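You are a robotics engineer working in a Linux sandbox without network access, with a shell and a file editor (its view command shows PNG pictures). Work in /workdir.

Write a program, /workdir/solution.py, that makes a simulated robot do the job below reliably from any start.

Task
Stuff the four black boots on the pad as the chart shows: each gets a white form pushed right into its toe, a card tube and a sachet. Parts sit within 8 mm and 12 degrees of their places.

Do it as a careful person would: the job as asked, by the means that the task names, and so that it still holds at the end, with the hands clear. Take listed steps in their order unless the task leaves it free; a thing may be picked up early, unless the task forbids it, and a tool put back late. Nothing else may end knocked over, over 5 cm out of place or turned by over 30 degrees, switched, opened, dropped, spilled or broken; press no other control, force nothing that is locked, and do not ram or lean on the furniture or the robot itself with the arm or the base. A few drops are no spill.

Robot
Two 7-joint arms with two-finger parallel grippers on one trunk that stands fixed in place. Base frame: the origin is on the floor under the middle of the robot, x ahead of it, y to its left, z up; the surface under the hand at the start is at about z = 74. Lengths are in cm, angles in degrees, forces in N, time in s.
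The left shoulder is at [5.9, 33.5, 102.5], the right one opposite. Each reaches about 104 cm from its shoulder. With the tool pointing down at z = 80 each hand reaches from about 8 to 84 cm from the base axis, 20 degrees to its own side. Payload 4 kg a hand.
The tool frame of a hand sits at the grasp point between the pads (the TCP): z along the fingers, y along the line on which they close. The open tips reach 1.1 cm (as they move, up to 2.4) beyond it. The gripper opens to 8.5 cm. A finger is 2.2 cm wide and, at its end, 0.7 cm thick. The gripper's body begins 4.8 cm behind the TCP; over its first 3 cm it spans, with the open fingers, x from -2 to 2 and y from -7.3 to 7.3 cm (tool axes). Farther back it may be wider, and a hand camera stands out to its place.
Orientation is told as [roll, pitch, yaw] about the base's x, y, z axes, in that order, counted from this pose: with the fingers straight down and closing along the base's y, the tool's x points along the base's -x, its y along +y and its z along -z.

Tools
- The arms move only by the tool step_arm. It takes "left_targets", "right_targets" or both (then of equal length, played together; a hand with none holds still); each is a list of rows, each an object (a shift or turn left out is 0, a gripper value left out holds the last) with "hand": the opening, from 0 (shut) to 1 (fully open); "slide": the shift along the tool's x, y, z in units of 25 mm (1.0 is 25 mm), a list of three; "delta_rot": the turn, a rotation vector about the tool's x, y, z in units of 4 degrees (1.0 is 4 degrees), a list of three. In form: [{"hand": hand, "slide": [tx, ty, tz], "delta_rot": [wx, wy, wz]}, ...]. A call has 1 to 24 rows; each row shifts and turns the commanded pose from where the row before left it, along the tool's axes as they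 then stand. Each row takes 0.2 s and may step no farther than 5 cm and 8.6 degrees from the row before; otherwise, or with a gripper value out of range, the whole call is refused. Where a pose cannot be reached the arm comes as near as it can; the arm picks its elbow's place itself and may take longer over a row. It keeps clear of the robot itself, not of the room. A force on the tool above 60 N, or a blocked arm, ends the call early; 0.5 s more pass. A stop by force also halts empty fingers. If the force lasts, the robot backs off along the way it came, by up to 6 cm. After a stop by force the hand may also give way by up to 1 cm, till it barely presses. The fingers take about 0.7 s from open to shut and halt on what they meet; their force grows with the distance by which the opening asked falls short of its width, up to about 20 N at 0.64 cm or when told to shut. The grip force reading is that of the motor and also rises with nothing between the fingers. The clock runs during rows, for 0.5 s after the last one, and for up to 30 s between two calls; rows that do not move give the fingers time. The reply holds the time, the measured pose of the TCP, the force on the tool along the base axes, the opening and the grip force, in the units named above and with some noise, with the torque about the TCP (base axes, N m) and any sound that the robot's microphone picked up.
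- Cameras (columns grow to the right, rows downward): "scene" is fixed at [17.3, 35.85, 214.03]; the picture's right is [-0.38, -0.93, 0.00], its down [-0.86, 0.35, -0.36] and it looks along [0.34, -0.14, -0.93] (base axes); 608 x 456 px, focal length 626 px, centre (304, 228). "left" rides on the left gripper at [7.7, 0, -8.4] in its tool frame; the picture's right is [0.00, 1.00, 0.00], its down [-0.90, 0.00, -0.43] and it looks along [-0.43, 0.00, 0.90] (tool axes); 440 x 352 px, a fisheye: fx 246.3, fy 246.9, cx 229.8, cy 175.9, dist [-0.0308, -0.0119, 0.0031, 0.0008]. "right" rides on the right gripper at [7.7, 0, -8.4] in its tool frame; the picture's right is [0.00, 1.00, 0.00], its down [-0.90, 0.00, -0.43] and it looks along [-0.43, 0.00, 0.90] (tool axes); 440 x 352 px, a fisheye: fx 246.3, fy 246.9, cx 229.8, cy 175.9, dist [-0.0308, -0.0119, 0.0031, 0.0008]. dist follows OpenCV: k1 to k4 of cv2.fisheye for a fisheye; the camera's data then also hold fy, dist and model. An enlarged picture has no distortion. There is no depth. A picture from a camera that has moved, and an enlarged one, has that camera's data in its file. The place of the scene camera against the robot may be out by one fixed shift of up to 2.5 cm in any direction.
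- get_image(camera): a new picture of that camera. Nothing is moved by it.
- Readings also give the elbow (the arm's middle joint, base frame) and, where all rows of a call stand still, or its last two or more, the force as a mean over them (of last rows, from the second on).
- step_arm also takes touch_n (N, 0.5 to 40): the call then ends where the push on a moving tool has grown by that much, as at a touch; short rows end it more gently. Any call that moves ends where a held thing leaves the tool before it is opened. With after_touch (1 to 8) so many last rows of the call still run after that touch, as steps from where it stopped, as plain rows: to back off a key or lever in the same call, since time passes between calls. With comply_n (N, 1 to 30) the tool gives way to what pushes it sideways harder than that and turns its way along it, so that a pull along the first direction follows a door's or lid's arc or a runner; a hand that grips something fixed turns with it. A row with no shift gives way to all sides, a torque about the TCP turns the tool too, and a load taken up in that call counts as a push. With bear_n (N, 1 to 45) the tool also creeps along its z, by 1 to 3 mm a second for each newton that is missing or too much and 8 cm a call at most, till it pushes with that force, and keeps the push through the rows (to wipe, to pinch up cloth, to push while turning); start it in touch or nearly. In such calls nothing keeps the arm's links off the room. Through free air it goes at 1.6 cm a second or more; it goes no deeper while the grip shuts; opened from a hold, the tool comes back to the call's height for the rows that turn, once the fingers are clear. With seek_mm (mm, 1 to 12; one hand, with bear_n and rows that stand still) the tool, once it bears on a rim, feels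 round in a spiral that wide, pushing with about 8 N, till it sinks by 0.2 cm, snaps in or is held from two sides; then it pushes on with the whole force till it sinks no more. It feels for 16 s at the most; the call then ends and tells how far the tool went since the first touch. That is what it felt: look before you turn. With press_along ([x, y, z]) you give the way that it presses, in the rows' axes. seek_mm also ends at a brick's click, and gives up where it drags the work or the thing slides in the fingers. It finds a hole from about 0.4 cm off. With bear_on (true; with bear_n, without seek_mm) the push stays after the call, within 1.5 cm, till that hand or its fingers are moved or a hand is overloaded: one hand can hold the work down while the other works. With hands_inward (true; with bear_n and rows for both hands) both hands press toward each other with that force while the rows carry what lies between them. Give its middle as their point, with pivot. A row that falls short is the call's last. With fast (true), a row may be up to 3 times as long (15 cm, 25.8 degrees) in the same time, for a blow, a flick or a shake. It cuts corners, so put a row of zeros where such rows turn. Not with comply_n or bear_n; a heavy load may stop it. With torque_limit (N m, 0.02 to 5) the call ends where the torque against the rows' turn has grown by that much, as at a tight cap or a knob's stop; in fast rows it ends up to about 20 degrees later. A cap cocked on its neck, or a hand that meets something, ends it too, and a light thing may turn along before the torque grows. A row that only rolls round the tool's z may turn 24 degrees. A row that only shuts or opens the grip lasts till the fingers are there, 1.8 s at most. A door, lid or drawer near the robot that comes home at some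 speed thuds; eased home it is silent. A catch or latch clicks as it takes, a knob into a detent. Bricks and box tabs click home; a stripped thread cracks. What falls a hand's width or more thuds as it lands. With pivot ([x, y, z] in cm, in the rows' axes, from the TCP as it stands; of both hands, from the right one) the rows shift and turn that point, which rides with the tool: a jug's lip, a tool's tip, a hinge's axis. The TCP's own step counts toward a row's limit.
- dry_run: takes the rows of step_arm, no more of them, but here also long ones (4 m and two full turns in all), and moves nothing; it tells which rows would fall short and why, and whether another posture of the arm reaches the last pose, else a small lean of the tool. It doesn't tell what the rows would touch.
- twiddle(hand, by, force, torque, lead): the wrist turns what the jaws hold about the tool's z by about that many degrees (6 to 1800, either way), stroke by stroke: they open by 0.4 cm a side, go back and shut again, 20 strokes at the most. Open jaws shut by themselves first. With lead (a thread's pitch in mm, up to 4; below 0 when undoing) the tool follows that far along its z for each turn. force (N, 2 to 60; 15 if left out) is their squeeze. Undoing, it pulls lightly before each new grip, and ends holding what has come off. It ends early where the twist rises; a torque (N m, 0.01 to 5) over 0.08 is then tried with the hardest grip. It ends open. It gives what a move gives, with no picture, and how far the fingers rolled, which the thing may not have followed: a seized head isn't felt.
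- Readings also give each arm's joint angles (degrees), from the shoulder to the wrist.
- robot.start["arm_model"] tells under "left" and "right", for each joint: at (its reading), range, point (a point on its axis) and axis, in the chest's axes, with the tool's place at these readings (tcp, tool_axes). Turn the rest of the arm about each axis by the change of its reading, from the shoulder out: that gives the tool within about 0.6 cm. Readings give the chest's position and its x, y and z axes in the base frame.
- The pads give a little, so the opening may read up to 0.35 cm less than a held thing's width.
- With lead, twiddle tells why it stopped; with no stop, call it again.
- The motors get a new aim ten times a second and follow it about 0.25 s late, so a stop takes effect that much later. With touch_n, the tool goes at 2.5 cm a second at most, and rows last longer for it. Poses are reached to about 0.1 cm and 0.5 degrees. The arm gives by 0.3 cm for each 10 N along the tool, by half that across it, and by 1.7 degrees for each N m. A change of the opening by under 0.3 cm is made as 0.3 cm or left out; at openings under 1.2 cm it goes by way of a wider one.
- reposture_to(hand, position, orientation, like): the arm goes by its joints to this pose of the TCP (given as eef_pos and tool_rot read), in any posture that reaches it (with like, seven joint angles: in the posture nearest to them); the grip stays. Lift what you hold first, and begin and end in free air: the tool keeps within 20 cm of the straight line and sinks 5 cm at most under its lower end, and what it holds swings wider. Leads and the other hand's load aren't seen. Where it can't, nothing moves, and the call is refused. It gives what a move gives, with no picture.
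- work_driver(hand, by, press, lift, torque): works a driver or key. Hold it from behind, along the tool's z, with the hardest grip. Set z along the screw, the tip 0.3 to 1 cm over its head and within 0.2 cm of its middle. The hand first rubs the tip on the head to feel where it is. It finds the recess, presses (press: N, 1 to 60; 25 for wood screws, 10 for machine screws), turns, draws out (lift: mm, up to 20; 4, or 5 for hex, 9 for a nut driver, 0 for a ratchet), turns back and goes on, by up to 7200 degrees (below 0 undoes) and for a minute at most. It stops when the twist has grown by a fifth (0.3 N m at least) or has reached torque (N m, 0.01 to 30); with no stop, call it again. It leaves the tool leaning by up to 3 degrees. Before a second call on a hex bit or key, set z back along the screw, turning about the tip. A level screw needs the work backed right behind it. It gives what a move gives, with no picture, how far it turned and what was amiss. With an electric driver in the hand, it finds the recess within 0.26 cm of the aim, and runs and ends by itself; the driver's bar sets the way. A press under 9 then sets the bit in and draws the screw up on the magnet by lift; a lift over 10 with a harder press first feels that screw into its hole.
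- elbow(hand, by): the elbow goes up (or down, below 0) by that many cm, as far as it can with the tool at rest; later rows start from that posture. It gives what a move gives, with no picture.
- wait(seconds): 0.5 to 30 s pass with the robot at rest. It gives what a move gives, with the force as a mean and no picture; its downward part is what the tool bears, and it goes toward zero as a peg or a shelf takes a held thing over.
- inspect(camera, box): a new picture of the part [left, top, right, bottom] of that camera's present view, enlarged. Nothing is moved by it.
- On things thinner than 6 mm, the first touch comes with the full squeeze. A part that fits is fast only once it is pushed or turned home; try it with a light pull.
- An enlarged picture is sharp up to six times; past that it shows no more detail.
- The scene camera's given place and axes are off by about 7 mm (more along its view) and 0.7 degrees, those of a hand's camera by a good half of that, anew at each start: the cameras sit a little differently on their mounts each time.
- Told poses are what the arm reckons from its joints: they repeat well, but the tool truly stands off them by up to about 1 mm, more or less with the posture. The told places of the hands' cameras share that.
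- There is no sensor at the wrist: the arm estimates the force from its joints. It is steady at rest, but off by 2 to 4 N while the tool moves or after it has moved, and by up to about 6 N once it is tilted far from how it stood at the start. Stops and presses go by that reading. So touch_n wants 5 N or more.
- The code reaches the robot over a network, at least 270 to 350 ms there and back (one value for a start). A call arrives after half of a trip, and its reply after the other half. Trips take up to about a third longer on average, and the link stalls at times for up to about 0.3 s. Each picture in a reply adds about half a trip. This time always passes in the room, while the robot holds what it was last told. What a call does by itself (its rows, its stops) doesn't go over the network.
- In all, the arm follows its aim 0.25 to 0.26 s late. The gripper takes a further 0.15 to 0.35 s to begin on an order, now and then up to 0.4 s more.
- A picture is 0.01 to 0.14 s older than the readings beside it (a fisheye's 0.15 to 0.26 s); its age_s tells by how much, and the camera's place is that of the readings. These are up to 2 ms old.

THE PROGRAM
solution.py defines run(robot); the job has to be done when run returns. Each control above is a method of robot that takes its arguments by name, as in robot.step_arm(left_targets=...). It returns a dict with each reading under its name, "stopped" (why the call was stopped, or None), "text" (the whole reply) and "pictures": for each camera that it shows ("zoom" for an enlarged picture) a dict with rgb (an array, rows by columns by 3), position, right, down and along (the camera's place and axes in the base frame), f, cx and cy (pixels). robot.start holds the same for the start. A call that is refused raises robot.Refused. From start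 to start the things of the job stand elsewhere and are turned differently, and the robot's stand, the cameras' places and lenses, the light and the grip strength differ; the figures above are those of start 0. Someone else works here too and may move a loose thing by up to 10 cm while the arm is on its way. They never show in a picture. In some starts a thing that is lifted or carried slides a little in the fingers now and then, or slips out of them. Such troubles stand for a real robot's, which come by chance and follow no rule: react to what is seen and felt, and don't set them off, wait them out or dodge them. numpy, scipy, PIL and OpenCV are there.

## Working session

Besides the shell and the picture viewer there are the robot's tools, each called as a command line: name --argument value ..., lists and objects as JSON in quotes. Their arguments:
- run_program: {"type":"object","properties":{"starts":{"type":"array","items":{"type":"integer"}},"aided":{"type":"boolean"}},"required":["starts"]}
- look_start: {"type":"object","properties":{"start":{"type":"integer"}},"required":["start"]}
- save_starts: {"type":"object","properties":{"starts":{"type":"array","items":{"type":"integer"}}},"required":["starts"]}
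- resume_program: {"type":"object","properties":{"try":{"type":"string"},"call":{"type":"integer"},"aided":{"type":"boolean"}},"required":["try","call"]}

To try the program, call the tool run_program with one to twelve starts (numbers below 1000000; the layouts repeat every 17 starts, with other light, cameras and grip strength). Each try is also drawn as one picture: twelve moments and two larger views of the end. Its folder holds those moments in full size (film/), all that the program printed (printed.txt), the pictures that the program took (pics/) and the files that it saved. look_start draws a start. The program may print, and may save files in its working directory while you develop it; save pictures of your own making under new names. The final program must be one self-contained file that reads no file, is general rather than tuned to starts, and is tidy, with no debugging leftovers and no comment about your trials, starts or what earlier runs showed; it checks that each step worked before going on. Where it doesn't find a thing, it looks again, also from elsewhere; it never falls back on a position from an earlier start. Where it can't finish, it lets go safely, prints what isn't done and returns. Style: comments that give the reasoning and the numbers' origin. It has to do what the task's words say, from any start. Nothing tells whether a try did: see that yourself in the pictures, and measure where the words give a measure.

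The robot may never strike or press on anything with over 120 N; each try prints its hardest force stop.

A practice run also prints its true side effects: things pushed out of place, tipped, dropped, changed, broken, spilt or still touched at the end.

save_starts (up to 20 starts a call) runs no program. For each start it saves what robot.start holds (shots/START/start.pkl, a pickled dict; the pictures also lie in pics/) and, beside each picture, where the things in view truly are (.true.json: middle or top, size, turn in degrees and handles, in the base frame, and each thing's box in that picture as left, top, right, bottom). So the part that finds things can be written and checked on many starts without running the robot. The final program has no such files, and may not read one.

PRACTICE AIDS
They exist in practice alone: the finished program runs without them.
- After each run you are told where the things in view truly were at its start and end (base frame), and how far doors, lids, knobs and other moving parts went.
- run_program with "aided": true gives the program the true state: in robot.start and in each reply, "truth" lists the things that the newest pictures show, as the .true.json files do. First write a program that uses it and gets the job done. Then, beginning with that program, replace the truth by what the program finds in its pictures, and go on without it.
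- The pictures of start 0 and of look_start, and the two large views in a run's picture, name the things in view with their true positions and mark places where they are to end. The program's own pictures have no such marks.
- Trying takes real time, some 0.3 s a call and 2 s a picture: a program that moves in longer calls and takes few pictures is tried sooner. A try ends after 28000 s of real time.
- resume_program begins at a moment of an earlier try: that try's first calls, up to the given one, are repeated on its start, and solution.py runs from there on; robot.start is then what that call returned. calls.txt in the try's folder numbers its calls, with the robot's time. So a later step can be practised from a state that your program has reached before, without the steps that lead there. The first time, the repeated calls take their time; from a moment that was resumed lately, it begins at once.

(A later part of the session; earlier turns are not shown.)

run_program --starts '[159,160,161,162,163,164,165,166,167,168,169,170]'

```text
start 159: the program ran to its end; ended at 898 s after 439 calls; force stops 0; side effects: none; picture: runs/084_start159/film.png
truly, at the start (base frame, cm): marked boot pad middle [53.6, 16.7, 74.2], turned -89.0 degrees; left black boot middle [53.1, 34.9, 84.2], turned 1.0 degrees; right black boot middle [53.4, 23.8, 84.2], turned 1.0 degrees; left black boot middle [53.7, 9.7, 84.2], turned 1.0 degrees; right black boot middle [54.0, -1.4, 84.2], turned 1.0 degrees; white shoe form middle [40.1, 48.2, 78.9], turned 3.0 degrees; card tube middle [55.3, -17.4, 82.0], turned 152.0 degrees; silica gel sachet middle [37.0, -14.5, 77.1], turned -100.0 degrees; white shoe form middle [41.2, 59.7, 78.9], turned -2.0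 degrees; card tube middle [47.7, -31.9, 82.0], turned -139.0 degrees; silica gel sachet middle [35.8, -21.6, 77.1], turned -100.0 degrees; white shoe form middle [62.3, 48.9, 78.9], turned 3.0 degrees; card tube middle [67.2, -13.8, 82.0], turned 19.0 degrees; silica gel sachet middle [41.9, -15.3, 77.1], turned -100.0 degrees; white shoe form middle [66.9, 59.1, 78.9], turned 10.0 degrees; card tube middle [66.0, -29.5, 82.0], turned -71.0 degrees
truly, at the end (base frame, cm): marked boot pad middle [53.7, 16.7, 74.2], turned -89.0 degrees; left black boot middle [53.1, 34.9, 84.2], turned 1.0 degrees; right black boot middle [53.4, 23.7, 84.2], turned 1.0 degrees; left black boot middle [53.8, 9.7, 84.2], turned 2.0 degrees; right black boot middle [54.1, -1.5, 84.2], turned 2.0 degrees; white shoe form middle [56.9, 35.0, 81.4], turned 2.0 degrees; card tube middle [45.1, 34.7, 85.7], turned -164.0 degrees; silica gel sachet middle [46.3, -1.7, 80.3], turned -178.0 degrees; white shoe form middle [57.4, 23.8, 81.4], turned 3.0 degrees; card tube middle [45.5, 9.6, 85.7], turned -133.0 degrees; white shoe form middle [57.5, 9.7, 81.4], turned 3.0 degrees; card tube middle [45.2, 23.4, 85.7], turned -10.0 degrees; white shoe form middle [58.2, -1.3, 81.4], turned 4.0 degrees; card tube middle [45.9, -1.7, 85.7], turned -70.0 degrees; link plate middle [40.2, 76.6, 77.2], turned 0.0 degrees; left sole middle [52.4, -60.9, 76.7], turned 0.0 degrees
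Done: each boot has its form, tube and sachet.

start 160: the program ran to its end; ended at 939 s after 487 calls; force stops 0; side effects: none; picture: runs/084_start160/film.png
truly, at the start (base frame, cm): marked boot pad middle [59.5, 17.1, 74.2], turned -90.0 degrees; left black boot middle [59.3, 35.3, 84.2], turned 0.0 degrees; right black boot middle [59.4, 24.1, 84.2], turned 0.0 degrees; left black boot middle [59.5, 10.1, 84.2], turned 0.0 degrees; right black boot middle [59.6, -1.1, 84.2], turned 0.0 degrees; white shoe form middle [51.3, 48.3, 78.9], turned 1.0 degrees; card tube middle [72.6, -15.3, 82.0], turned -163.0 degrees; silica gel sachet middle [48.0, -18.3, 77.1], turned -76.0 degrees; white shoe form middle [52.1, 58.5, 78.9], turned -7.0 degrees; card tube middle [63.0, -28.2, 82.0], turned -94.0 degrees; silica gel sachet middle [49.8, -25.2, 77.1], turned -76.0 degrees; white shoe form middle [71.7, 47.2, 78.9], turned 0.0 degrees; card tube middle [83.2, -11.9, 82.0], turned 82.0 degrees; silica gel sachet middle [52.8, -17.0, 77.1], turned -76.0 degrees; white shoe form middle [72.8, 61.0, 78.9], turned 6.0 degrees; card tube middle [82.4, -20.7, 82.0], turned -158.0 degrees
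truly, at the end (base frame, cm): marked boot pad middle [59.6, 17.1, 74.2], turned -90.0 degrees; left black boot middle [59.3, 35.3, 84.2], turned 0.0 degrees; right black boot middle [59.4, 24.2, 84.2], turned 0.0 degrees; left black boot middle [59.6, 10.1, 84.2], turned 1.0 degrees; right black boot middle [59.6, -0.9, 84.2], turned -1.0 degrees; white shoe form middle [63.2, 35.4, 81.4], turned 1.0 degrees; card tube middle [51.4, 35.2, 85.7], turned -165.0 degrees; silica gel sachet middle [51.5, -0.9, 80.3], turned 160.0 degrees; white shoe form middle [63.4, 24.1, 81.4], turned 2.0 degrees; card tube middle [51.2, 24.1, 85.7], turned -108.0 degrees; silica gel sachet middle [51.5, 24.2, 80.3], turned -3.0 degrees; white shoe form middle [63.3, 10.1, 81.4], turned 2.0 degrees; card tube middle [51.6, 10.3, 85.7], turned 8.0 degrees; silica gel sachet middle [51.9, 10.4, 80.3], turned -179.0 degrees; white shoe form middle [63.5, -0.9, 81.4], turned 0.0 degrees; card tube middle [51.3, -0.8, 85.7], turned -155.0 degrees
Trouble: the tube slipped out.
Done: each boot has its form, tube and sachet.

start 161: the program ran to its end; ended at 984 s after 497 calls; force stops 0; side effects: none; picture: runs/084_start161/film.png
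truly, at the start (base frame, cm): marked boot pad middle [57.2, 21.5, 74.2], turned -90.0 degrees; left black boot middle [57.1, 39.7, 84.2], turned 0.0 degrees; right black boot middle [57.1, 28.5, 84.2], turned 0.0 degrees; left black boot middle [57.1, 14.5, 84.2], turned 0.0 degrees; right black boot middle [57.1, 3.3, 84.2], turned 0.0 degrees; white shoe form middle [45.7, 51.8, 78.9], turned -1.0 degrees; card tube middle [60.9, -11.5, 82.0], turned -163.0 degrees; silica gel sachet middle [42.1, -15.9, 77.1], turned -85.0 degrees; white shoe form middle [45.4, 63.5, 78.9], turned -16.0 degrees; card tube middle [60.2, -24.5, 82.0], turned -81.0 degrees; silica gel sachet middle [42.7, -23.1, 77.1], turned -85.0 degrees; white shoe form middle [67.6, 53.9, 78.9], turned 2.0 degrees; card tube middle [85.5, -3.2, 82.0], turned -133.0 degrees; silica gel sachet middle [47.1, -15.5, 77.1], turned -85.0 degrees; white shoe form middle [64.0, 64.3, 78.9], turned -4.0 degrees; card tube middle [78.4, -19.4, 82.0], turned -69.0 degrees
truly, at the end (base frame, cm): marked boot pad middle [57.2, 21.5, 74.2], turned -90.0 degrees; left black boot middle [57.1, 39.7, 84.2], turned 0.0 degrees; right black boot middle [57.2, 28.7, 84.2], turned -1.0 degrees; left black boot middle [57.2, 14.5, 84.2], turned 0.0 degrees; right black boot middle [57.2, 3.5, 84.2], turned -1.0 degrees; white shoe form middle [61.2, 28.6, 81.4], turned 1.0 degrees; card tube middle [49.2, 39.6, 85.7], turned -119.0 degrees; silica gel sachet middle [49.6, 3.6, 80.3], turned 179.0 degrees; white shoe form middle [61.1, 39.6, 81.4], turned 0.0 degrees; card tube middle [48.9, 28.7, 85.7], turned -97.0 degrees; silica gel sachet middle [49.3, 28.8, 80.3], turned 172.0 degrees; white shoe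 form middle [61.1, 14.6, 81.4], turned -1.0 degrees; card tube middle [49.2, 3.6, 85.7], turned -106.0 degrees; silica gel sachet middle [49.2, 14.8, 80.3], turned 179.0 degrees; white shoe form middle [61.2, 3.4, 81.4], turned 0.0 degrees; card tube middle [48.9, 14.8, 85.7], turned -40.0 degrees
Trouble: the form slipped out.
Trouble: the form slipped out.
Done: each boot has its form, tube and sachet.

start 162: the program ran to its end; ended at 840 s after 438 calls; force stops 0; side effects: none; picture: runs/084_start162/film.png
truly, at the start (base frame, cm): marked boot pad middle [53.9, 21.8, 74.2], turned -87.0 degrees; left black boot middle [52.9, 39.9, 84.2], turned 3.0 degrees; right black boot middle [53.5, 28.8, 84.2], turned 3.0 degrees; left black boot middle [54.1, 14.8, 84.2], turned 3.0 degrees; right black boot middle [54.6, 3.6, 84.2], turned 3.0 degrees; white shoe form middle [46.7, 53.0, 78.9], turned -1.0 degrees; card tube middle [66.6, -11.9, 82.0], turned -79.0 degrees; silica gel sachet middle [42.0, -13.1, 77.1], turned -60.0 degrees; white shoe form middle [46.1, 67.1, 78.9], turned 2.0 degrees; card tube middle [63.4, -23.3, 82.0], turned 99.0 degrees; silica gel sachet middle [45.5, -19.3, 77.1], turned -60.0 degrees; white shoe form middle [68.4, 53.7, 78.9], turned 1.0 degrees; card tube middle [77.6, -4.5, 82.0], turned 178.0 degrees; silica gel sachet middle [46.3, -10.6, 77.1], turned -60.0 degrees; white shoe form middle [66.4, 68.1, 78.9], turned 24.0 degrees; card tube middle [81.2, -13.4, 82.0], turned -50.0 degrees
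truly, at the end (base frame, cm): marked boot pad middle [53.9, 21.8, 74.2], turned -87.0 degrees; left black boot middle [53.0, 39.9, 84.2], turned 3.0 degrees; right black boot middle [53.5, 28.8, 84.2], turned 3.0 degrees; left black boot middle [54.2, 14.8, 84.2], turned 3.0 degrees; right black boot middle [54.6, 3.6, 84.2], turned 3.0 degrees; card tube middle [45.0, 39.6, 85.7], turned -93.0 degrees; card tube middle [46.3, 14.5, 85.7], turned 102.0 degrees; white shoe form middle [58.5, 3.7, 81.4], turned 3.0 degrees; card tube middle [45.4, 28.3, 85.7], turned 166.0 degrees; silica gel sachet middle [46.9, 3.2, 80.3], turned -177.0 degrees; white shoe form middle [57.9, 14.9, 81.4], turned 4.0 degrees; card tube middle [46.5, 3.1, 85.7], turned 14.0 degrees; link plate middle [45.2, 81.6, 77.2], turned 0.0 degrees; left sole middle [57.4, -55.9, 76.7], turned 0.0 degrees; size plug middle [52.7, 81.8, 76.3], turned -90.0 degrees; link pin middle [44.5, 86.6, 77.4], turned -90.0 degrees
Done: each boot has its form, tube and sachet.

start 163: the program ran to its end; ended at 806 s after 407 calls; force stops 0; side effects: none; picture: runs/084_start163/film.png
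truly, at the start (base frame, cm): marked boot pad middle [47.2, 26.5, 74.2], turned -90.0 degrees; left black boot middle [47.1, 44.7, 84.2], turned 0.0 degrees; right black boot middle [47.1, 33.5, 84.2], turned 0.0 degrees; left black boot middle [47.1, 19.5, 84.2], turned 0.0 degrees; right black boot middle [47.1, 8.3, 84.2], turned 0.0 degrees; white shoe form middle [36.6, 58.4, 78.9], turned 1.0 degrees; card tube middle [48.9, -6.9, 82.0], turned 105.0 degrees; silica gel sachet middle [35.0, -9.9, 77.1], turned -100.0 degrees; white shoe form middle [37.5, 69.4, 78.9], turned 4.0 degrees; card tube middle [46.7, -27.0, 82.0], turned 95.0 degrees; silica gel sachet middle [33.8, -17.0, 77.1], turned -100.0 degrees; white shoe form middle [57.8, 58.8, 78.9], turned -3.0 degrees; card tube middle [66.5, -4.1, 82.0], turned 151.0 degrees; silica gel sachet middle [39.9, -10.8, 77.1], turned -100.0 degrees; white shoe form middle [57.0, 70.0, 78.9], turned -18.0 degrees; card tube middle [56.9, -16.2, 82.0], turned 41.0 degrees
truly, at the end (base frame, cm): marked boot pad middle [47.2, 26.5, 74.2], turned -90.0 degrees; left black boot middle [47.1, 44.7, 84.2], turned 0.0 degrees; right black boot middle [47.2, 33.5, 84.2], turned 0.0 degrees; left black boot middle [47.1, 19.5, 84.2], turned 0.0 degrees; right black boot middle [47.1, 8.3, 84.2], turned 0.0 degrees; card tube middle [38.9, 44.7, 85.7], turned 104.0 degrees; silica gel sachet middle [39.4, 8.4, 80.3], turned -179.0 degrees; white shoe form middle [51.0, 33.4, 81.4], turned 2.0 degrees; card tube middle [39.0, 8.4, 85.7], turned 79.0 degrees; white shoe form middle [51.0, 19.4, 81.4], turned 0.0 degrees; card tube middle [39.2, 33.6, 85.7], turned 121.0 degrees; white shoe form middle [51.0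, 8.3, 81.4], turned 1.0 degrees; card tube middle [39.4, 19.6, 85.7], turned 86.0 degrees; left sole middle [47.4, -50.9, 76.7], turned 0.0 degrees
Done: each boot has its form, tube and sachet.

start 164: the program ran to its end; ended at 893 s after 454 calls; force stops 0; side effects: none; picture: runs/084_start164/film.png
truly, at the start (base frame, cm): marked boot pad middle [55.0, 16.5, 74.2], turned -90.0 degrees; left black boot middle [54.9, 34.7, 84.2], turned 0.0 degrees; right black boot middle [54.9, 23.6, 84.2], turned 0.0 degrees; left black boot middle [54.9, 9.5, 84.2], turned 0.0 degrees; right black boot middle [54.9, -1.6, 84.2], turned 0.0 degrees; white shoe form middle [42.1, 48.4, 78.9], turned -3.0 degrees; card tube middle [54.2, -19.6, 82.0], turned -83.0 degrees; silica gel sachet middle [40.5, -16.7, 77.1], turned -101.0 degrees; white shoe form middle [41.5, 59.6, 78.9], turned -7.0 degrees; card tube middle [63.0, -21.1, 82.0], turned -173.0 degrees; silica gel sachet middle [39.1, -23.8, 77.1], turned -101.0 degrees; white shoe form middle [62.5, 47.0, 78.9], turned -4.0 degrees; card tube middle [62.8, -12.4, 82.0], turned -137.0 degrees; silica gel sachet middle [45.4, -17.7, 77.1], turned -101.0 degrees; white shoe form middle [62.7, 58.4, 78.9], turned -5.0 degrees; card tube middle [62.2, -36.2, 82.0], turned -24.0 degrees
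truly, at the end (base frame, cm): marked boot pad middle [55.0, 16.5, 74.2], turned -90.0 degrees; left black boot middle [55.0, 34.8, 84.2], turned 0.0 degrees; right black boot middle [54.9, 23.5, 84.2], turned 0.0 degrees; left black boot middle [54.9, 9.5, 84.2], turned 0.0 degrees; right black boot middle [54.9, -1.7, 84.2], turned 0.0 degrees; white shoe form middle [58.9, 23.5, 81.4], turned 2.0 degrees; card tube middle [46.8, -2.0, 85.7], turned 120.0 degrees; silica gel sachet middle [47.1, -2.0, 80.3], turned -178.0 degrees; white shoe form middle [58.8, 34.7, 81.4], turned -1.0 degrees; card tube middle [46.8, 23.4, 85.7], turned -128.0 degrees; white shoe form middle [58.7, 9.7, 81.4], turned -1.0 degrees; card tube middle [46.8, 35.0, 85.7], turned -138.0 degrees; white shoe form middle [58.8, -1.8, 81.4], turned 2.0 degrees; card tube middle [47.2, 9.6, 85.7], turned -6.0 degrees; left sole middle [52.4, -60.9, 76.7], turned 0.0 degrees; link pin middle [39.5, 81.7, 77.4], turned -90.0 degrees
Trouble: the tube slipped out.
Done: each boot has its form, tube and sachet.

start 165: the program ran to its end; ended at 820 s after 409 calls; force stops 0; side effects: none; picture: runs/084_start165/film.png
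truly, at the start (base frame, cm): marked boot pad middle [46.1, 12.3, 74.2], turned -90.0 degrees; left black boot middle [46.0, 30.5, 84.2], turned 0.0 degrees; right black boot middle [46.0, 19.3, 84.2], turned 0.0 degrees; left black boot middle [46.0, 5.3, 84.2], turned 0.0 degrees; right black boot middle [46.1, -5.9, 84.2], turned 0.0 degrees; white shoe form middle [37.4, 42.6, 78.9], turned 1.0 degrees; card tube middle [58.8, -21.5, 82.0], turned -115.0 degrees; silica gel sachet middle [35.0, -19.7, 77.1], turned -99.0 degrees; white shoe form middle [35.8, 54.9, 78.9], turned -16.0 degrees; card tube middle [48.9, -27.8, 82.0], turned -29.0 degrees; silica gel sachet middle [33.8, -26.8, 77.1], turned -99.0 degrees; white shoe form middle [55.4, 43.0, 78.9], turned 3.0 degrees; card tube middle [74.2, -15.1, 82.0], turned 80.0 degrees; silica gel sachet middle [39.9, -20.5, 77.1], turned -99.0 degrees; white shoe form middle [60.1, 55.6, 78.9], turned -8.0 degrees; card tube middle [55.2, -37.5, 82.0], turned -30.0 degrees
truly, at the end (base frame, cm): marked boot pad middle [46.1, 12.3, 74.2], turned -90.0 degrees; left black boot middle [46.0, 30.5, 84.2], turned 0.0 degrees; right black boot middle [46.0, 19.3, 84.2], turned 0.0 degrees; left black boot middle [46.1, 5.3, 84.2], turned 0.0 degrees; right black boot middle [46.1, -5.6, 84.2], turned -2.0 degrees; white shoe form middle [50.1, -5.7, 81.4], turned -1.0 degrees; card tube middle [38.1, 30.6, 85.7], turned -116.0 degrees; silica gel sachet middle [38.5, -5.4, 80.3], turned 177.0 degrees; card tube middle [38.1, 19.4, 85.7], turned -29.0 degrees; card tube middle [38.4, 5.3, 85.7], turned 79.0 degrees; card tube middle [38.1, -5.5, 85.7], turned -32.0 degrees; link plate middle [35.2, 71.6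, 77.2], turned 0.0 degrees; left sole middle [47.4, -65.9, 76.7], turned 0.0 degrees; thumb screw middle [42.7, 81.0, 77.4], turned -90.0 degrees; steel thimble middle [42.7, 76.3, 76.4], turned -90.0 degrees; right sole middle [47.4, -54.1, 76.7], turned 0.0 degrees
Done: each boot has its form, tube and sachet.

start 166: the program ran to its end; ended at 804 s after 407 calls; force stops 0; side effects: none; picture: runs/084_start166/film.png
truly, at the start (base frame, cm): marked boot pad middle [62.7, 20.4, 74.2], turned -96.0 degrees; left black boot middle [64.3, 38.5, 84.2], turned -6.0 degrees; right black boot middle [63.3, 27.4, 84.2], turned -6.0 degrees; left black boot middle [61.9, 13.4, 84.2], turned -6.0 degrees; right black boot middle [60.9, 2.3, 84.2], turned -6.0 degrees; white shoe form middle [50.9, 52.6, 78.9], turned 2.0 degrees; card tube middle [64.7, -13.0, 82.0], turned 173.0 degrees; silica gel sachet middle [48.4, -13.1, 77.1], turned -85.0 degrees; white shoe form middle [50.4, 61.8, 78.9], turned -2.0 degrees; card tube middle [61.6, -32.4, 82.0], turned -7.0 degrees; silica gel sachet middle [49.0, -20.3, 77.1], turned -85.0 degrees; white shoe form middle [71.7, 53.3, 78.9], turned -8.0 degrees; card tube middle [83.6, -12.7, 82.0], turned -150.0 degrees; silica gel sachet middle [53.4, -12.7, 77.1], turned -85.0 degrees; white shoe form middle [68.9, 68.4, 78.9], turned 33.0 degrees; card tube middle [78.8, -26.7, 82.0], turned 1.0 degrees
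truly, at the end (base frame, cm): marked boot pad middle [62.7, 20.4, 74.2], turned -96.0 degrees; left black boot middle [64.4, 38.6, 84.2], turned -6.0 degrees; right black boot middle [63.3, 27.4, 84.2], turned -5.0 degrees; left black boot middle [62.0, 13.5, 84.2], turned -6.0 degrees; right black boot middle [60.9, 2.3, 84.2], turned -6.0 degrees; white shoe form middle [68.3, 38.3, 81.4], turned -8.0 degrees; card tube middle [56.3, 39.7, 85.7], turned 152.0 degrees; silica gel sachet middle [53.3, 3.0, 80.3], turned 177.0 degrees; white shoe form middle [67.1, 27.0, 81.4], turned -5.0 degrees; card tube middle [55.4, 28.2, 85.7], turned -13.0 degrees; white shoe form middle [64.8, 1.9, 81.4], turned -5.0 degrees; card tube middle [52.9, 3.0, 85.7], turned 174.0 degrees; silica gel sachet middle [54.4, 14.3, 80.3], turned 175.0 degrees; white shoe form middle [65.8, 13.2, 81.4], turned -7.0 degrees; card tube middle [54.1, 14.2, 85.7], turned 25.0 degrees; link plate middle [50.2, 81.6, 77.2], turned 0.0 degrees
Done: each boot has its form, tube and sachet.

start 167: the program ran to its end; ended at 1211 s after 575 calls; force stops 0; side effects: none; picture: runs/084_start167/film.png
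truly, at the start (base frame, cm): marked boot pad middle [48.7, 27.0, 74.2], turned -90.0 degrees; left black boot middle [48.6, 45.2, 84.2], turned 0.0 degrees; right black boot middle [48.6, 34.0, 84.2], turned 0.0 degrees; left black boot middle [48.7, 20.0, 84.2], turned 0.0 degrees; right black boot middle [48.7, 8.8, 84.2], turned 0.0 degrees; white shoe form middle [35.7, 57.8, 78.9], turned 0.0 degrees; card tube middle [51.5, -6.6, 82.0], turned -69.0 degrees; silica gel sachet middle [34.6, -4.1, 77.1], turned -95.0 degrees; white shoe form middle [35.9, 72.5, 78.9], turned 1.0 degrees; card tube middle [48.0, -21.9, 82.0], turned -1.0 degrees; silica gel sachet middle [34.0, -11.3, 77.1], turned -95.0 degrees; white shoe form middle [56.3, 58.3, 78.9], turned -4.0 degrees; card tube middle [78.4, 1.9, 82.0], turned 159.0 degrees; silica gel sachet middle [39.6, -4.5, 77.1], turned -95.0 degrees; white shoe form middle [62.2, 70.6, 78.9], turned 9.0 degrees; card tube middle [65.3, -4.3, 82.0], turned -170.0 degrees
truly, at the end (base frame, cm): marked boot pad middle [48.8, 27.0, 74.2], turned -90.0 degrees; left black boot middle [48.7, 45.3, 84.2], turned -1.0 degrees; right black boot middle [48.7, 34.1, 84.2], turned 0.0 degrees; left black boot middle [48.7, 20.0, 84.2], turned 0.0 degrees; right black boot middle [48.7, 8.8, 84.2], turned 1.0 degrees; white shoe form middle [52.5, 45.3, 81.4], turned -2.0 degrees; card tube middle [40.6, 45.6, 85.7], turned -71.0 degrees; silica gel sachet middle [41.0, 8.8, 80.3], turned -179.0 degrees; white shoe form middle [52.6, 33.9, 81.4], turned 2.0 degrees; card tube middle [40.6, 8.6, 85.7], turned 33.0 degrees; silica gel sachet middle [40.7, 34.0, 80.3], turned -177.0 degrees; white shoe form middle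 [52.6, 20.1, 81.4], turned 0.0 degrees; card tube middle [40.5, 20.2, 85.7], turned -168.0 degrees; silica gel sachet middle [40.8, 20.0, 80.3], turned -3.0 degrees; white shoe form middle [52.6, 8.8, 81.4], turned 2.0 degrees; card tube middle [40.4, 34.1, 85.7], turned -156.0 degrees
Trouble: the form slipped out.
Trouble: the tube slipped out.
Done: each boot has its form, tube and sachet.

start 168: the program ran to its end; ended at 892 s after 441 calls; force stops 0; side effects: none; picture: runs/084_start168/film.png
truly, at the start (base frame, cm): marked boot pad middle [51.0, 22.4, 74.2], turned -89.0 degrees; left black boot middle [50.7, 40.5, 84.2], turned 1.0 degrees; right black boot middle [50.9, 29.4, 84.2], turned 1.0 degrees; left black boot middle [51.0, 15.3, 84.2], turned 1.0 degrees; right black boot middle [51.2, 4.2, 84.2], turned 1.0 degrees; white shoe form middle [43.1, 52.8, 78.9], turned 1.0 degrees; card tube middle [58.7, -12.1, 82.0], turned -122.0 degrees; silica gel sachet middle [34.2, -7.9, 77.1], turned -92.0 degrees; white shoe form middle [40.4, 62.8, 78.9], turned 1.0 degrees; card tube middle [47.8, -24.2, 82.0], turned 28.0 degrees; silica gel sachet middle [34.0, -15.1, 77.1], turned -92.0 degrees; white shoe form middle [68.0, 53.3, 78.9], turned 2.0 degrees; card tube middle [71.8, -4.6, 82.0], turned -73.0 degrees; silica gel sachet middle [39.2, -8.0, 77.1], turned -92.0 degrees; white shoe form middle [61.2, 65.5, 78.9], turned -26.0 degrees; card tube middle [65.9, -28.6, 82.0], turned 87.0 degrees
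truly, at the end (base frame, cm): marked boot pad middle [51.1, 22.4, 74.2], turned -89.0 degrees; left black boot middle [50.8, 40.6, 84.2], turned 1.0 degrees; right black boot middle [50.9, 29.4, 84.2], turned 0.0 degrees; left black boot middle [51.1, 15.4, 84.2], turned 0.0 degrees; right black boot middle [51.2, 4.2, 84.2], turned 0.0 degrees; white shoe form middle [54.8, 29.4, 81.4], turned 1.0 degrees; card tube middle [42.9, 40.5, 85.7], turned -107.0 degrees; silica gel sachet middle [43.6, 4.1, 80.3], turned -178.0 degrees; white shoe form middle [54.7, 40.7, 81.4], turned -1.0 degrees; card tube middle [43.2, 15.5, 85.7], turned 88.0 degrees; white shoe form middle [54.9, 15.5, 81.4], turned -1.0 degrees; card tube middle [43.0, 29.1, 85.7], turned -28.0 degrees; white shoe form middle [55.3, 4.5, 81.4], turned 1.0 degrees; card tube middle [43.2, 4.1, 85.7], turned 88.0 degrees; link plate middle [40.2, 81.6, 77.2], turned 0.0 degrees; left sole middle [52.4, -55.9, 76.7], turned 0.0 degrees
Done: each boot has its form, tube and sachet.

start 169: the program ran to its end; ended at 816 s after 423 calls; force stops 0; side effects: none; picture: runs/084_start169/film.png
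truly, at the start (base frame, cm): marked boot pad middle [64.7, 21.0, 74.2], turned -90.0 degrees; left black boot middle [64.6, 39.2, 84.2], turned 0.0 degrees; right black boot middle [64.6, 28.0, 84.2], turned 0.0 degrees; left black boot middle [64.6, 14.0, 84.2], turned 0.0 degrees; right black boot middle [64.6, 2.8, 84.2], turned 0.0 degrees; white shoe form middle [51.0, 51.2, 78.9], turned 1.0 degrees; card tube middle [65.9, -13.8, 82.0], turned -68.0 degrees; silica gel sachet middle [49.3, -11.7, 77.1], turned -85.0 degrees; white shoe form middle [50.9, 65.6, 78.9], turned -4.0 degrees; card tube middle [60.5, -30.2, 82.0], turned 170.0 degrees; silica gel sachet middle [49.9, -18.8, 77.1], turned -85.0 degrees; white shoe form middle [74.1, 52.2, 78.9], turned -7.0 degrees; card tube middle [78.8, -11.1, 82.0], turned 14.0 degrees; silica gel sachet middle [54.2, -11.2, 77.1], turned -85.0 degrees; white shoe form middle [68.8, 63.2, 78.9], turned 1.0 degrees; card tube middle [87.8, -24.0, 82.0], turned 34.0 degrees
truly, at the end (base frame, cm): marked boot pad middle [64.7, 21.0, 74.2], turned -90.0 degrees; left black boot middle [64.6, 39.4, 84.2], turned -2.0 degrees; right black boot middle [64.6, 28.0, 84.2], turned 0.0 degrees; left black boot middle [64.6, 14.0, 84.2], turned 0.0 degrees; right black boot middle [64.6, 2.9, 84.2], turned 0.0 degrees; white shoe form middle [68.5, 39.2, 81.4], turned -1.0 degrees; card tube middle [56.5, 40.0, 85.7], turned -72.0 degrees; silica gel sachet middle [56.9, 2.9, 80.3], turned -180.0 degrees; white shoe form middle [68.5, 27.9, 81.4], turned 2.0 degrees; card tube middle [56.6, 14.0, 85.7], turned -161.0 degrees; white shoe form middle [68.5, 2.8, 81.4], turned 1.0 degrees; card tube middle [56.3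, 28.0, 85.7], turned 52.0 degrees; white shoe form middle [68.5, 14.1, 81.4], turned -1.0 degrees; card tube middle [56.5, 2.9, 85.7], turned 5.0 degrees; link plate middle [50.2, 81.6, 77.2], turned 0.0 degrees
Done: each boot has its form, tube and sachet.

start 170: the program ran to its end; ended at 928 s after 457 calls; force stops 0; side effects: none; picture: runs/084_start170/film.png
truly, at the start (base frame, cm): marked boot pad middle [62.2, 16.5, 74.2], turned -90.0 degrees; left black boot middle [62.1, 34.7, 84.2], turned 0.0 degrees; right black boot middle [62.1, 23.5, 84.2], turned 0.0 degrees; left black boot middle [62.1, 9.5, 84.2], turned 0.0 degrees; right black boot middle [62.1, -1.7, 84.2], turned 0.0 degrees; white shoe form middle [50.1, 48.1, 78.9], turned 3.0 degrees; card tube middle [60.7, -14.5, 82.0], turned 77.0 degrees; silica gel sachet middle [44.3, -16.7, 77.1], turned -89.0 degrees; white shoe form middle [50.6, 61.2, 78.9], turned -5.0 degrees; card tube middle [70.3, -31.4, 82.0], turned -39.0 degrees; silica gel sachet middle [44.4, -23.9, 77.1], turned -89.0 degrees; white shoe form middle [69.2, 47.6, 78.9], turned -1.0 degrees; card tube middle [71.9, -14.5, 82.0], turned 111.0 degrees; silica gel sachet middle [49.3, -16.6, 77.1], turned -89.0 degrees; white shoe form middle [79.7, 59.1, 78.9], turned 7.0 degrees; card tube middle [94.4, -15.7, 82.0], turned 95.0 degrees
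truly, at the end (base frame, cm): marked boot pad middle [62.3, 16.5, 74.2], turned -90.0 degrees; left black boot middle [62.2, 34.8, 84.2], turned 0.0 degrees; right black boot middle [62.2, 23.7, 84.2], turned -1.0 degrees; left black boot middle [62.1, 9.6, 84.2], turned -1.0 degrees; right black boot middle [62.2, -1.5, 84.2], turned -1.0 degrees; card tube middle [54.1, 35.0, 85.7], turned 46.0 degrees; silica gel sachet middle [54.8, -1.5, 80.3], turned 179.0 degrees; card tube middle [54.2, 9.8, 85.7], turned -12.0 degrees; white shoe form middle [66.0, 9.6, 81.4], turned -2.0 degrees; card tube middle [53.9, 23.7, 85.7], turned 101.0 degrees; white shoe form middle [66.2, -1.7, 81.4], turned 1.0 degrees; card tube middle [54.5, -1.5, 85.7], turned -11.0 degrees; link plate middle [50.2, 76.6, 77.2], turned 0.0 degrees; link pin middle [49.5, 81.6, 77.4], turned -90.0 degrees; size plug middle [57.7, 76.8, 76.3], turned -90.0 degrees; link pin middle [49.5, 86.2, 77.4], turned -90.0 degrees
Trouble: the tube slipped out.
Done: each boot has its form, tube and sachet.
```

```bash
cd /workdir; cat zs.py; cat fs.py; python zs.py '084*' 4 0.5; python fs.py 084_start162 084_start163 084_start165 084_start170
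```

```text
"""dev: contact sheet of the last zoom pictures of unaided runs"""
import glob,sys,cv2,numpy as np,ds
ims=[];lab=[]
n=int(sys.argv[2]) if len(sys.argv)>2 else 4
for d in sorted(glob.glob(f'/workdir/runs/{sys.argv[1]}')):
    Zs=sorted(glob.glob(d+'/pics/*zoom*.png'))
    for f in Zs[-n:]:
        im=cv2.imread(f)[...,::-1]; ims.append(im[70:370,70:370]); lab.append(d.split('start')[1]+' '+f.split('/')[-1][:3])
ds.sheet(ims,lab,cols=8,sc=float(sys.argv[3]) if len(sys.argv)>3 else 0.55,g=0.35)
"""dev: for unaided runs, the view into each boot before its tube is fetched (the form's tongue shows there)"""
import glob,sys,json,cv2,numpy as np,ds,re
from final import *
ims=[];lab=[]
for d in [d for p in sys.argv[1:] for d in sorted(glob.glob(f'/workdir/runs/{p}'))]:
    Zs=sorted(glob.glob(d+'/pics/*zoom*.png'))[-4:]; files=sorted(f for f in glob.glob(d+'/pics/*.png') if re.search('_(left|right).png',f))
    J=[json.load(open(f[:-4]+'.json')) for f in files]
    for z in Zs:
        eye=np.array(json.load(open(z[:-4]+'.json'))['position'])
        near=[f for f,j in zip(files,J) if norm(np.subtract(j['position'],eye))<3 and j['along'][2]<-0.97]
        # the last of the views from above in which no tube (brown) shows at the middle
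        pick_=None
        for f in near:
            im=cv2.imread(f)[...,::-1].astype(int); c=im[130:222,184:276]
            if ((c[...,0]-c[...,2])>30).mean()<0.05: pick_=f
        im=cv2.imread(pick_)[...,::-1]; ims.append(im[86:266,150:310]); lab.append(d.split('start')[1]+' '+pick_.split('/')[-1][:3])
ds.sheet(ims,lab,out='v/b.png',cols=8,sc=0.9,g=0.5)[ WARN:0@0.735] global loadsave.cpp:275 findDecoder imread_(''): can't open/read file: check file path/integrity
Traceback (most recent call last):
  File "/workdir/fs.py", line 16, in <module>
    im=cv2.imread(pick_)[...,::-1]; ims.append(im[86:266,150:310]); lab.append(d.split('start')[1]+' '+pick_.split('/')[-1][:3])
       ~~~~~~~~~~~~~~~~~^^^^^^^^^^
TypeError: 'NoneType' object is not subscriptable
```

View /workdir/v/a.png

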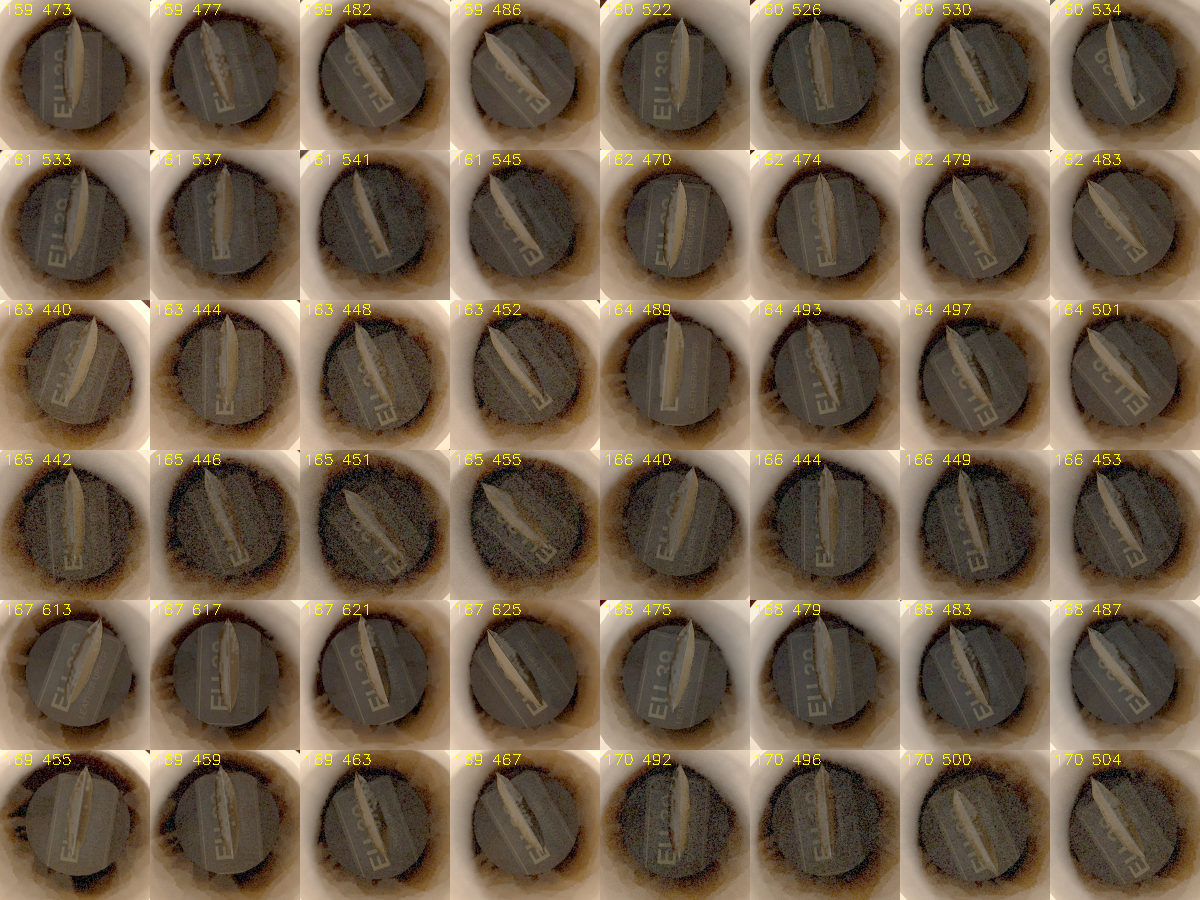

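```bash
cd /workdir; for s in 162 163 165 170; do python fs.py 084_start$s 2>&1 | tail -1; echo $s; ls runs/084_start$s/pics/*zoom* | tail -6; done
```

```text
162
runs/084_start162/pics/474_zoom.json
runs/084_start162/pics/474_zoom.png
runs/084_start162/pics/479_zoom.json
runs/084_start162/pics/479_zoom.png
runs/084_start162/pics/483_zoom.json
runs/084_start162/pics/483_zoom.png
TypeError: 'NoneType' object is not subscriptable
163
runs/084_start163/pics/444_zoom.json
runs/084_start163/pics/444_zoom.png
runs/084_start163/pics/448_zoom.json
runs/084_start163/pics/448_zoom.png
runs/084_start163/pics/452_zoom.json
runs/084_start163/pics/452_zoom.png
165
runs/084_start165/pics/446_zoom.json
runs/084_start165/pics/446_zoom.png
runs/084_start165/pics/451_zoom.json
runs/084_start165/pics/451_zoom.png
runs/084_start165/pics/455_zoom.json
runs/084_start165/pics/455_zoom.png
170
runs/084_start170/pics/496_zoom.json
runs/084_start170/pics/496_zoom.png
runs/084_start170/pics/500_zoom.json
runs/084_start170/pics/500_zoom.png
runs/084_start170/pics/504_zoom.json
runs/084_start170/pics/504_zoom.png
```

```bash
cd /workdir; grep -n "def " solution.py | sed -n 1,200p; cat runs/084_start160/printed.txt
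```

```text
34:def require(condition, complaint):
39:def first(choice):
45:def pose(R=np.eye(3), p=(0, 0, 0)):
51:def shift(x=0.0, y=0.0, z=0.0):
55:def spin(rotvec):
60:def flat(x, y, z, yaw):
64:def up(height, M):
68:def turn_of(M):
72:def heading(M):
76:def inv(M):
80:def put(M, points):
85:def norm(v):
89:def unit(v):
93:def dot(a, b):
97:def cos(deg):
101:def sin(deg):
105:def acos(c):
109:def axes_along(z, y):
115:def blend(A, B, s):
122:def subdivide(poses, step, angle):
135:def pointing(azimuth, tilt):
146:def tip_reach(gap):
151:def hand_points(gap):
165:def clearance(poses, points, columns, wall):
185:    def __init__(self, robot, side):
195:    def note(self, reply):
201:    def as_view(self, picture):
205:    def look(self):
209:    def zoom(self, point):
215:    def slack(self, poses, roll=True):
236:    def rows(self, poses):
241:    def move(self, *goals, step=4.0, angle=7.5, gap=None, **options):
257:    def grip(self, gap):
260:    def let_go(self, gap=None):
264:    def would_reach(self, poses):
272:    def within_reach(self, M, spare=0):
279:    def route(self, A, B, body, extra_turn=0):
281:        def raised(M):
298:    def turned_over(self):
302:    def unwind(self, goal):
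304:        def high(M):
328:    def finds_way(self, goal, gap=None, then=()):
344:    def follow(self, way, gap=None):
352:    def travel(self, goal, gap=None, then=()):
358:    def park(self):
371:def pick(mask, pixels):
379:    def __init__(self, picture, gap, mount=np.eye(4), white=160.0):
388:    def adjust(self, mount, white):
399:    def eye(self):
402:    def project(self, points):
409:    def rays(self, pixels):
417:    def unhidden(self):
435:    def behind(self, points):
442:    def shows(self, pixels):
445:    def sample(self, pixels):
459:def pulp_colour(glare, *sides):
472:def outline(points, side, cue, along=None):
479:def segment(a, b, side, cue, n=6):
484:def carried(M, edges):
492:def seen_as(shape, M, view):
497:def in_picture(view, edges):
506:def contrast(view, cue, a, b, along=np.zeros((1, 1, 2))):
513:def find_edges(view, edges, reach):
527:def search(shape, views, attitudes, middle, extent, step, colour):
553:def fit(shape, views, guess, spread, pivot):
560:    def placed(x):
565:    def outlines(M):
569:    def settle(x):
574:            def misses(dx):
598:def match(shape, views, M):
610:def pad_edges():
622:def matched_rays(views):
639:def calibrate(views):
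647:    def mount(x):
650:    def ray_misses(x, pairs):
669:        def misses(x):
679:def table_colour(views):
698:def ring(a, b, z, side, cue, n=36):
711:def form_surface():
724:def form_outline(eye):
752:def boot_rim(out, side):
771:def tube_outline(eye):
797:def rack_outline(eye):
822:def sachet_outline(eye):
838:def turned(rest, yaws):
843:def resting(height, roll=0, pitch=0):
855:    def __init__(self, M):
860:    def name(self):
864:    def centre(self):
868:    def upright(self):
871:    def columns(self):
876:    def refit(self, views, spread=1.0, lenience=1.0):
886:    def confirm(self, views):
900:    def confirm(self, views):
917:    def columns(self):
920:    def alike(self):
938:    def alike(self):
951:    def sachets(self, view):
968:    def confirm(self, views):
972:    def columns(self):
980:def tongue_height(x):
992:    def __init__(self, M):
999:    def columns(self):
1005:    def sharpen(self, view):
1011:    def form_at(self, x, z, pitch):
1015:    def is_choked(self, view):
1021:    def stuck_form(self, views):
1033:    def tongue(self, view):
1042:    def see_tube(self, view):
1050:    def has_sachet(self, zoom):
1061:    def sachet_lean(self, zoom):
1077:def spot(kind, views, middle, extent, groups=None, known=()):
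1099:def card_colour(views, points):
1111:def brown_rods(views, middle):
1128:def spot_tubes(views, middle):
1153:def pinch(M, opening=2.6, dislike=0):
1158:def tongue_pinch(roll, lean, side):
1166:def wall_pinch(i, lean, side):
1204:def lower(stations, M):
1212:    def __init__(self, robot):
1224:    def columns(self, but=None):
1229:    def merit(self, arm, poses, gap, room, margin):
1236:    def dislike(self, arm, grip):
1240:    def use(self, arm):
1247:    def look_from(self, stations):
1256:    def nearest_arms(self, target):
1259:    def look_at(self, target, distance, arms=None):
1261:        def above(arm, more, tilt, turn):
1274:    def look_aslant(self, target, distance, azimuth):
1276:        def toward(arm, more, tilt, turn):
1285:    def survey(self, arm):
1299:    def take_stock(self):
1326:    def at_hand(self, kind):
1329:    def known(self, kind, count=1):
1339:    def rummage(self, place, kind):
1356:    def is_loose(self, find):
1358:        def near(things, distance):
1373:    def inspect(self, boot, arms=None):
1389:    def plan(self, things, grips, goals, rises, margin):
1395:        def best(arm, grip, gap, choices, rise, room, margin):
1416:    def approach(self, arm, thing, station, landmark):
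1429:    def find_again(self, thing, view):
1443:    def forget(self, *things):
1448:    def take(self, arm, thing, lift):
1458:    def carry(arm, arrived):
1467:    def check_hold(self, arm, boot, spread, noise):
1484:    def recover(self):
1498:    def on_mark(self, boot):
1504:        def merit(choice):
1522:    def form_step(self, boot):
1535:    def bring_form(self, boot):
1538:        def merit(form, grip):
1558:    def lead_form(self, arm, boot, stations):
1570:    def unstick_form(self, boot, view):
1576:        def choice(grip, stations, room):
1592:    def right_form(self, form):
1626:    def push_form(self, boot, x):
1655:    def tube_step(self, boot):
1669:    def heel_goals(boot):
1672:    def bring_tube(self, boot):
1687:    def lay_out(self, tubes):
1704:    def shift_tube(self, boot, by_way_of=(0.2 * Z,)):
1712:    def stand_tube(self, arm, boot, by_way_of):
1726:    def sachet_step(self, boot):
1739:    def right_sachet(self, boot, aside):
1754:    def bring_sachet(self, boot):
1788:    def persist(self, step, *boot):
1805:    def run(self):
1824:def run(robot):
Trouble: the tube slipped out.
Done: each boot has its form, tube and sachet.
```

```bash
cd /workdir; sed -i 's/^        im=cv2.imread(pick_)/        if pick_ is None: pick_=near[0]\n        im=cv2.imread(pick_)/' fs.py; python fs.py 084_start162 084_start163 084_start165 084_start170; ls src; cat build.sh
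```

```text
a_a_doc.py
a_base.py
b_arm.py
d_view.py
e_shapes.py
f_things.py
g_grips.py
h_job.py
#!/bin/sh
cd /workdir; cat src/[a-z]_*.py > final.py
```

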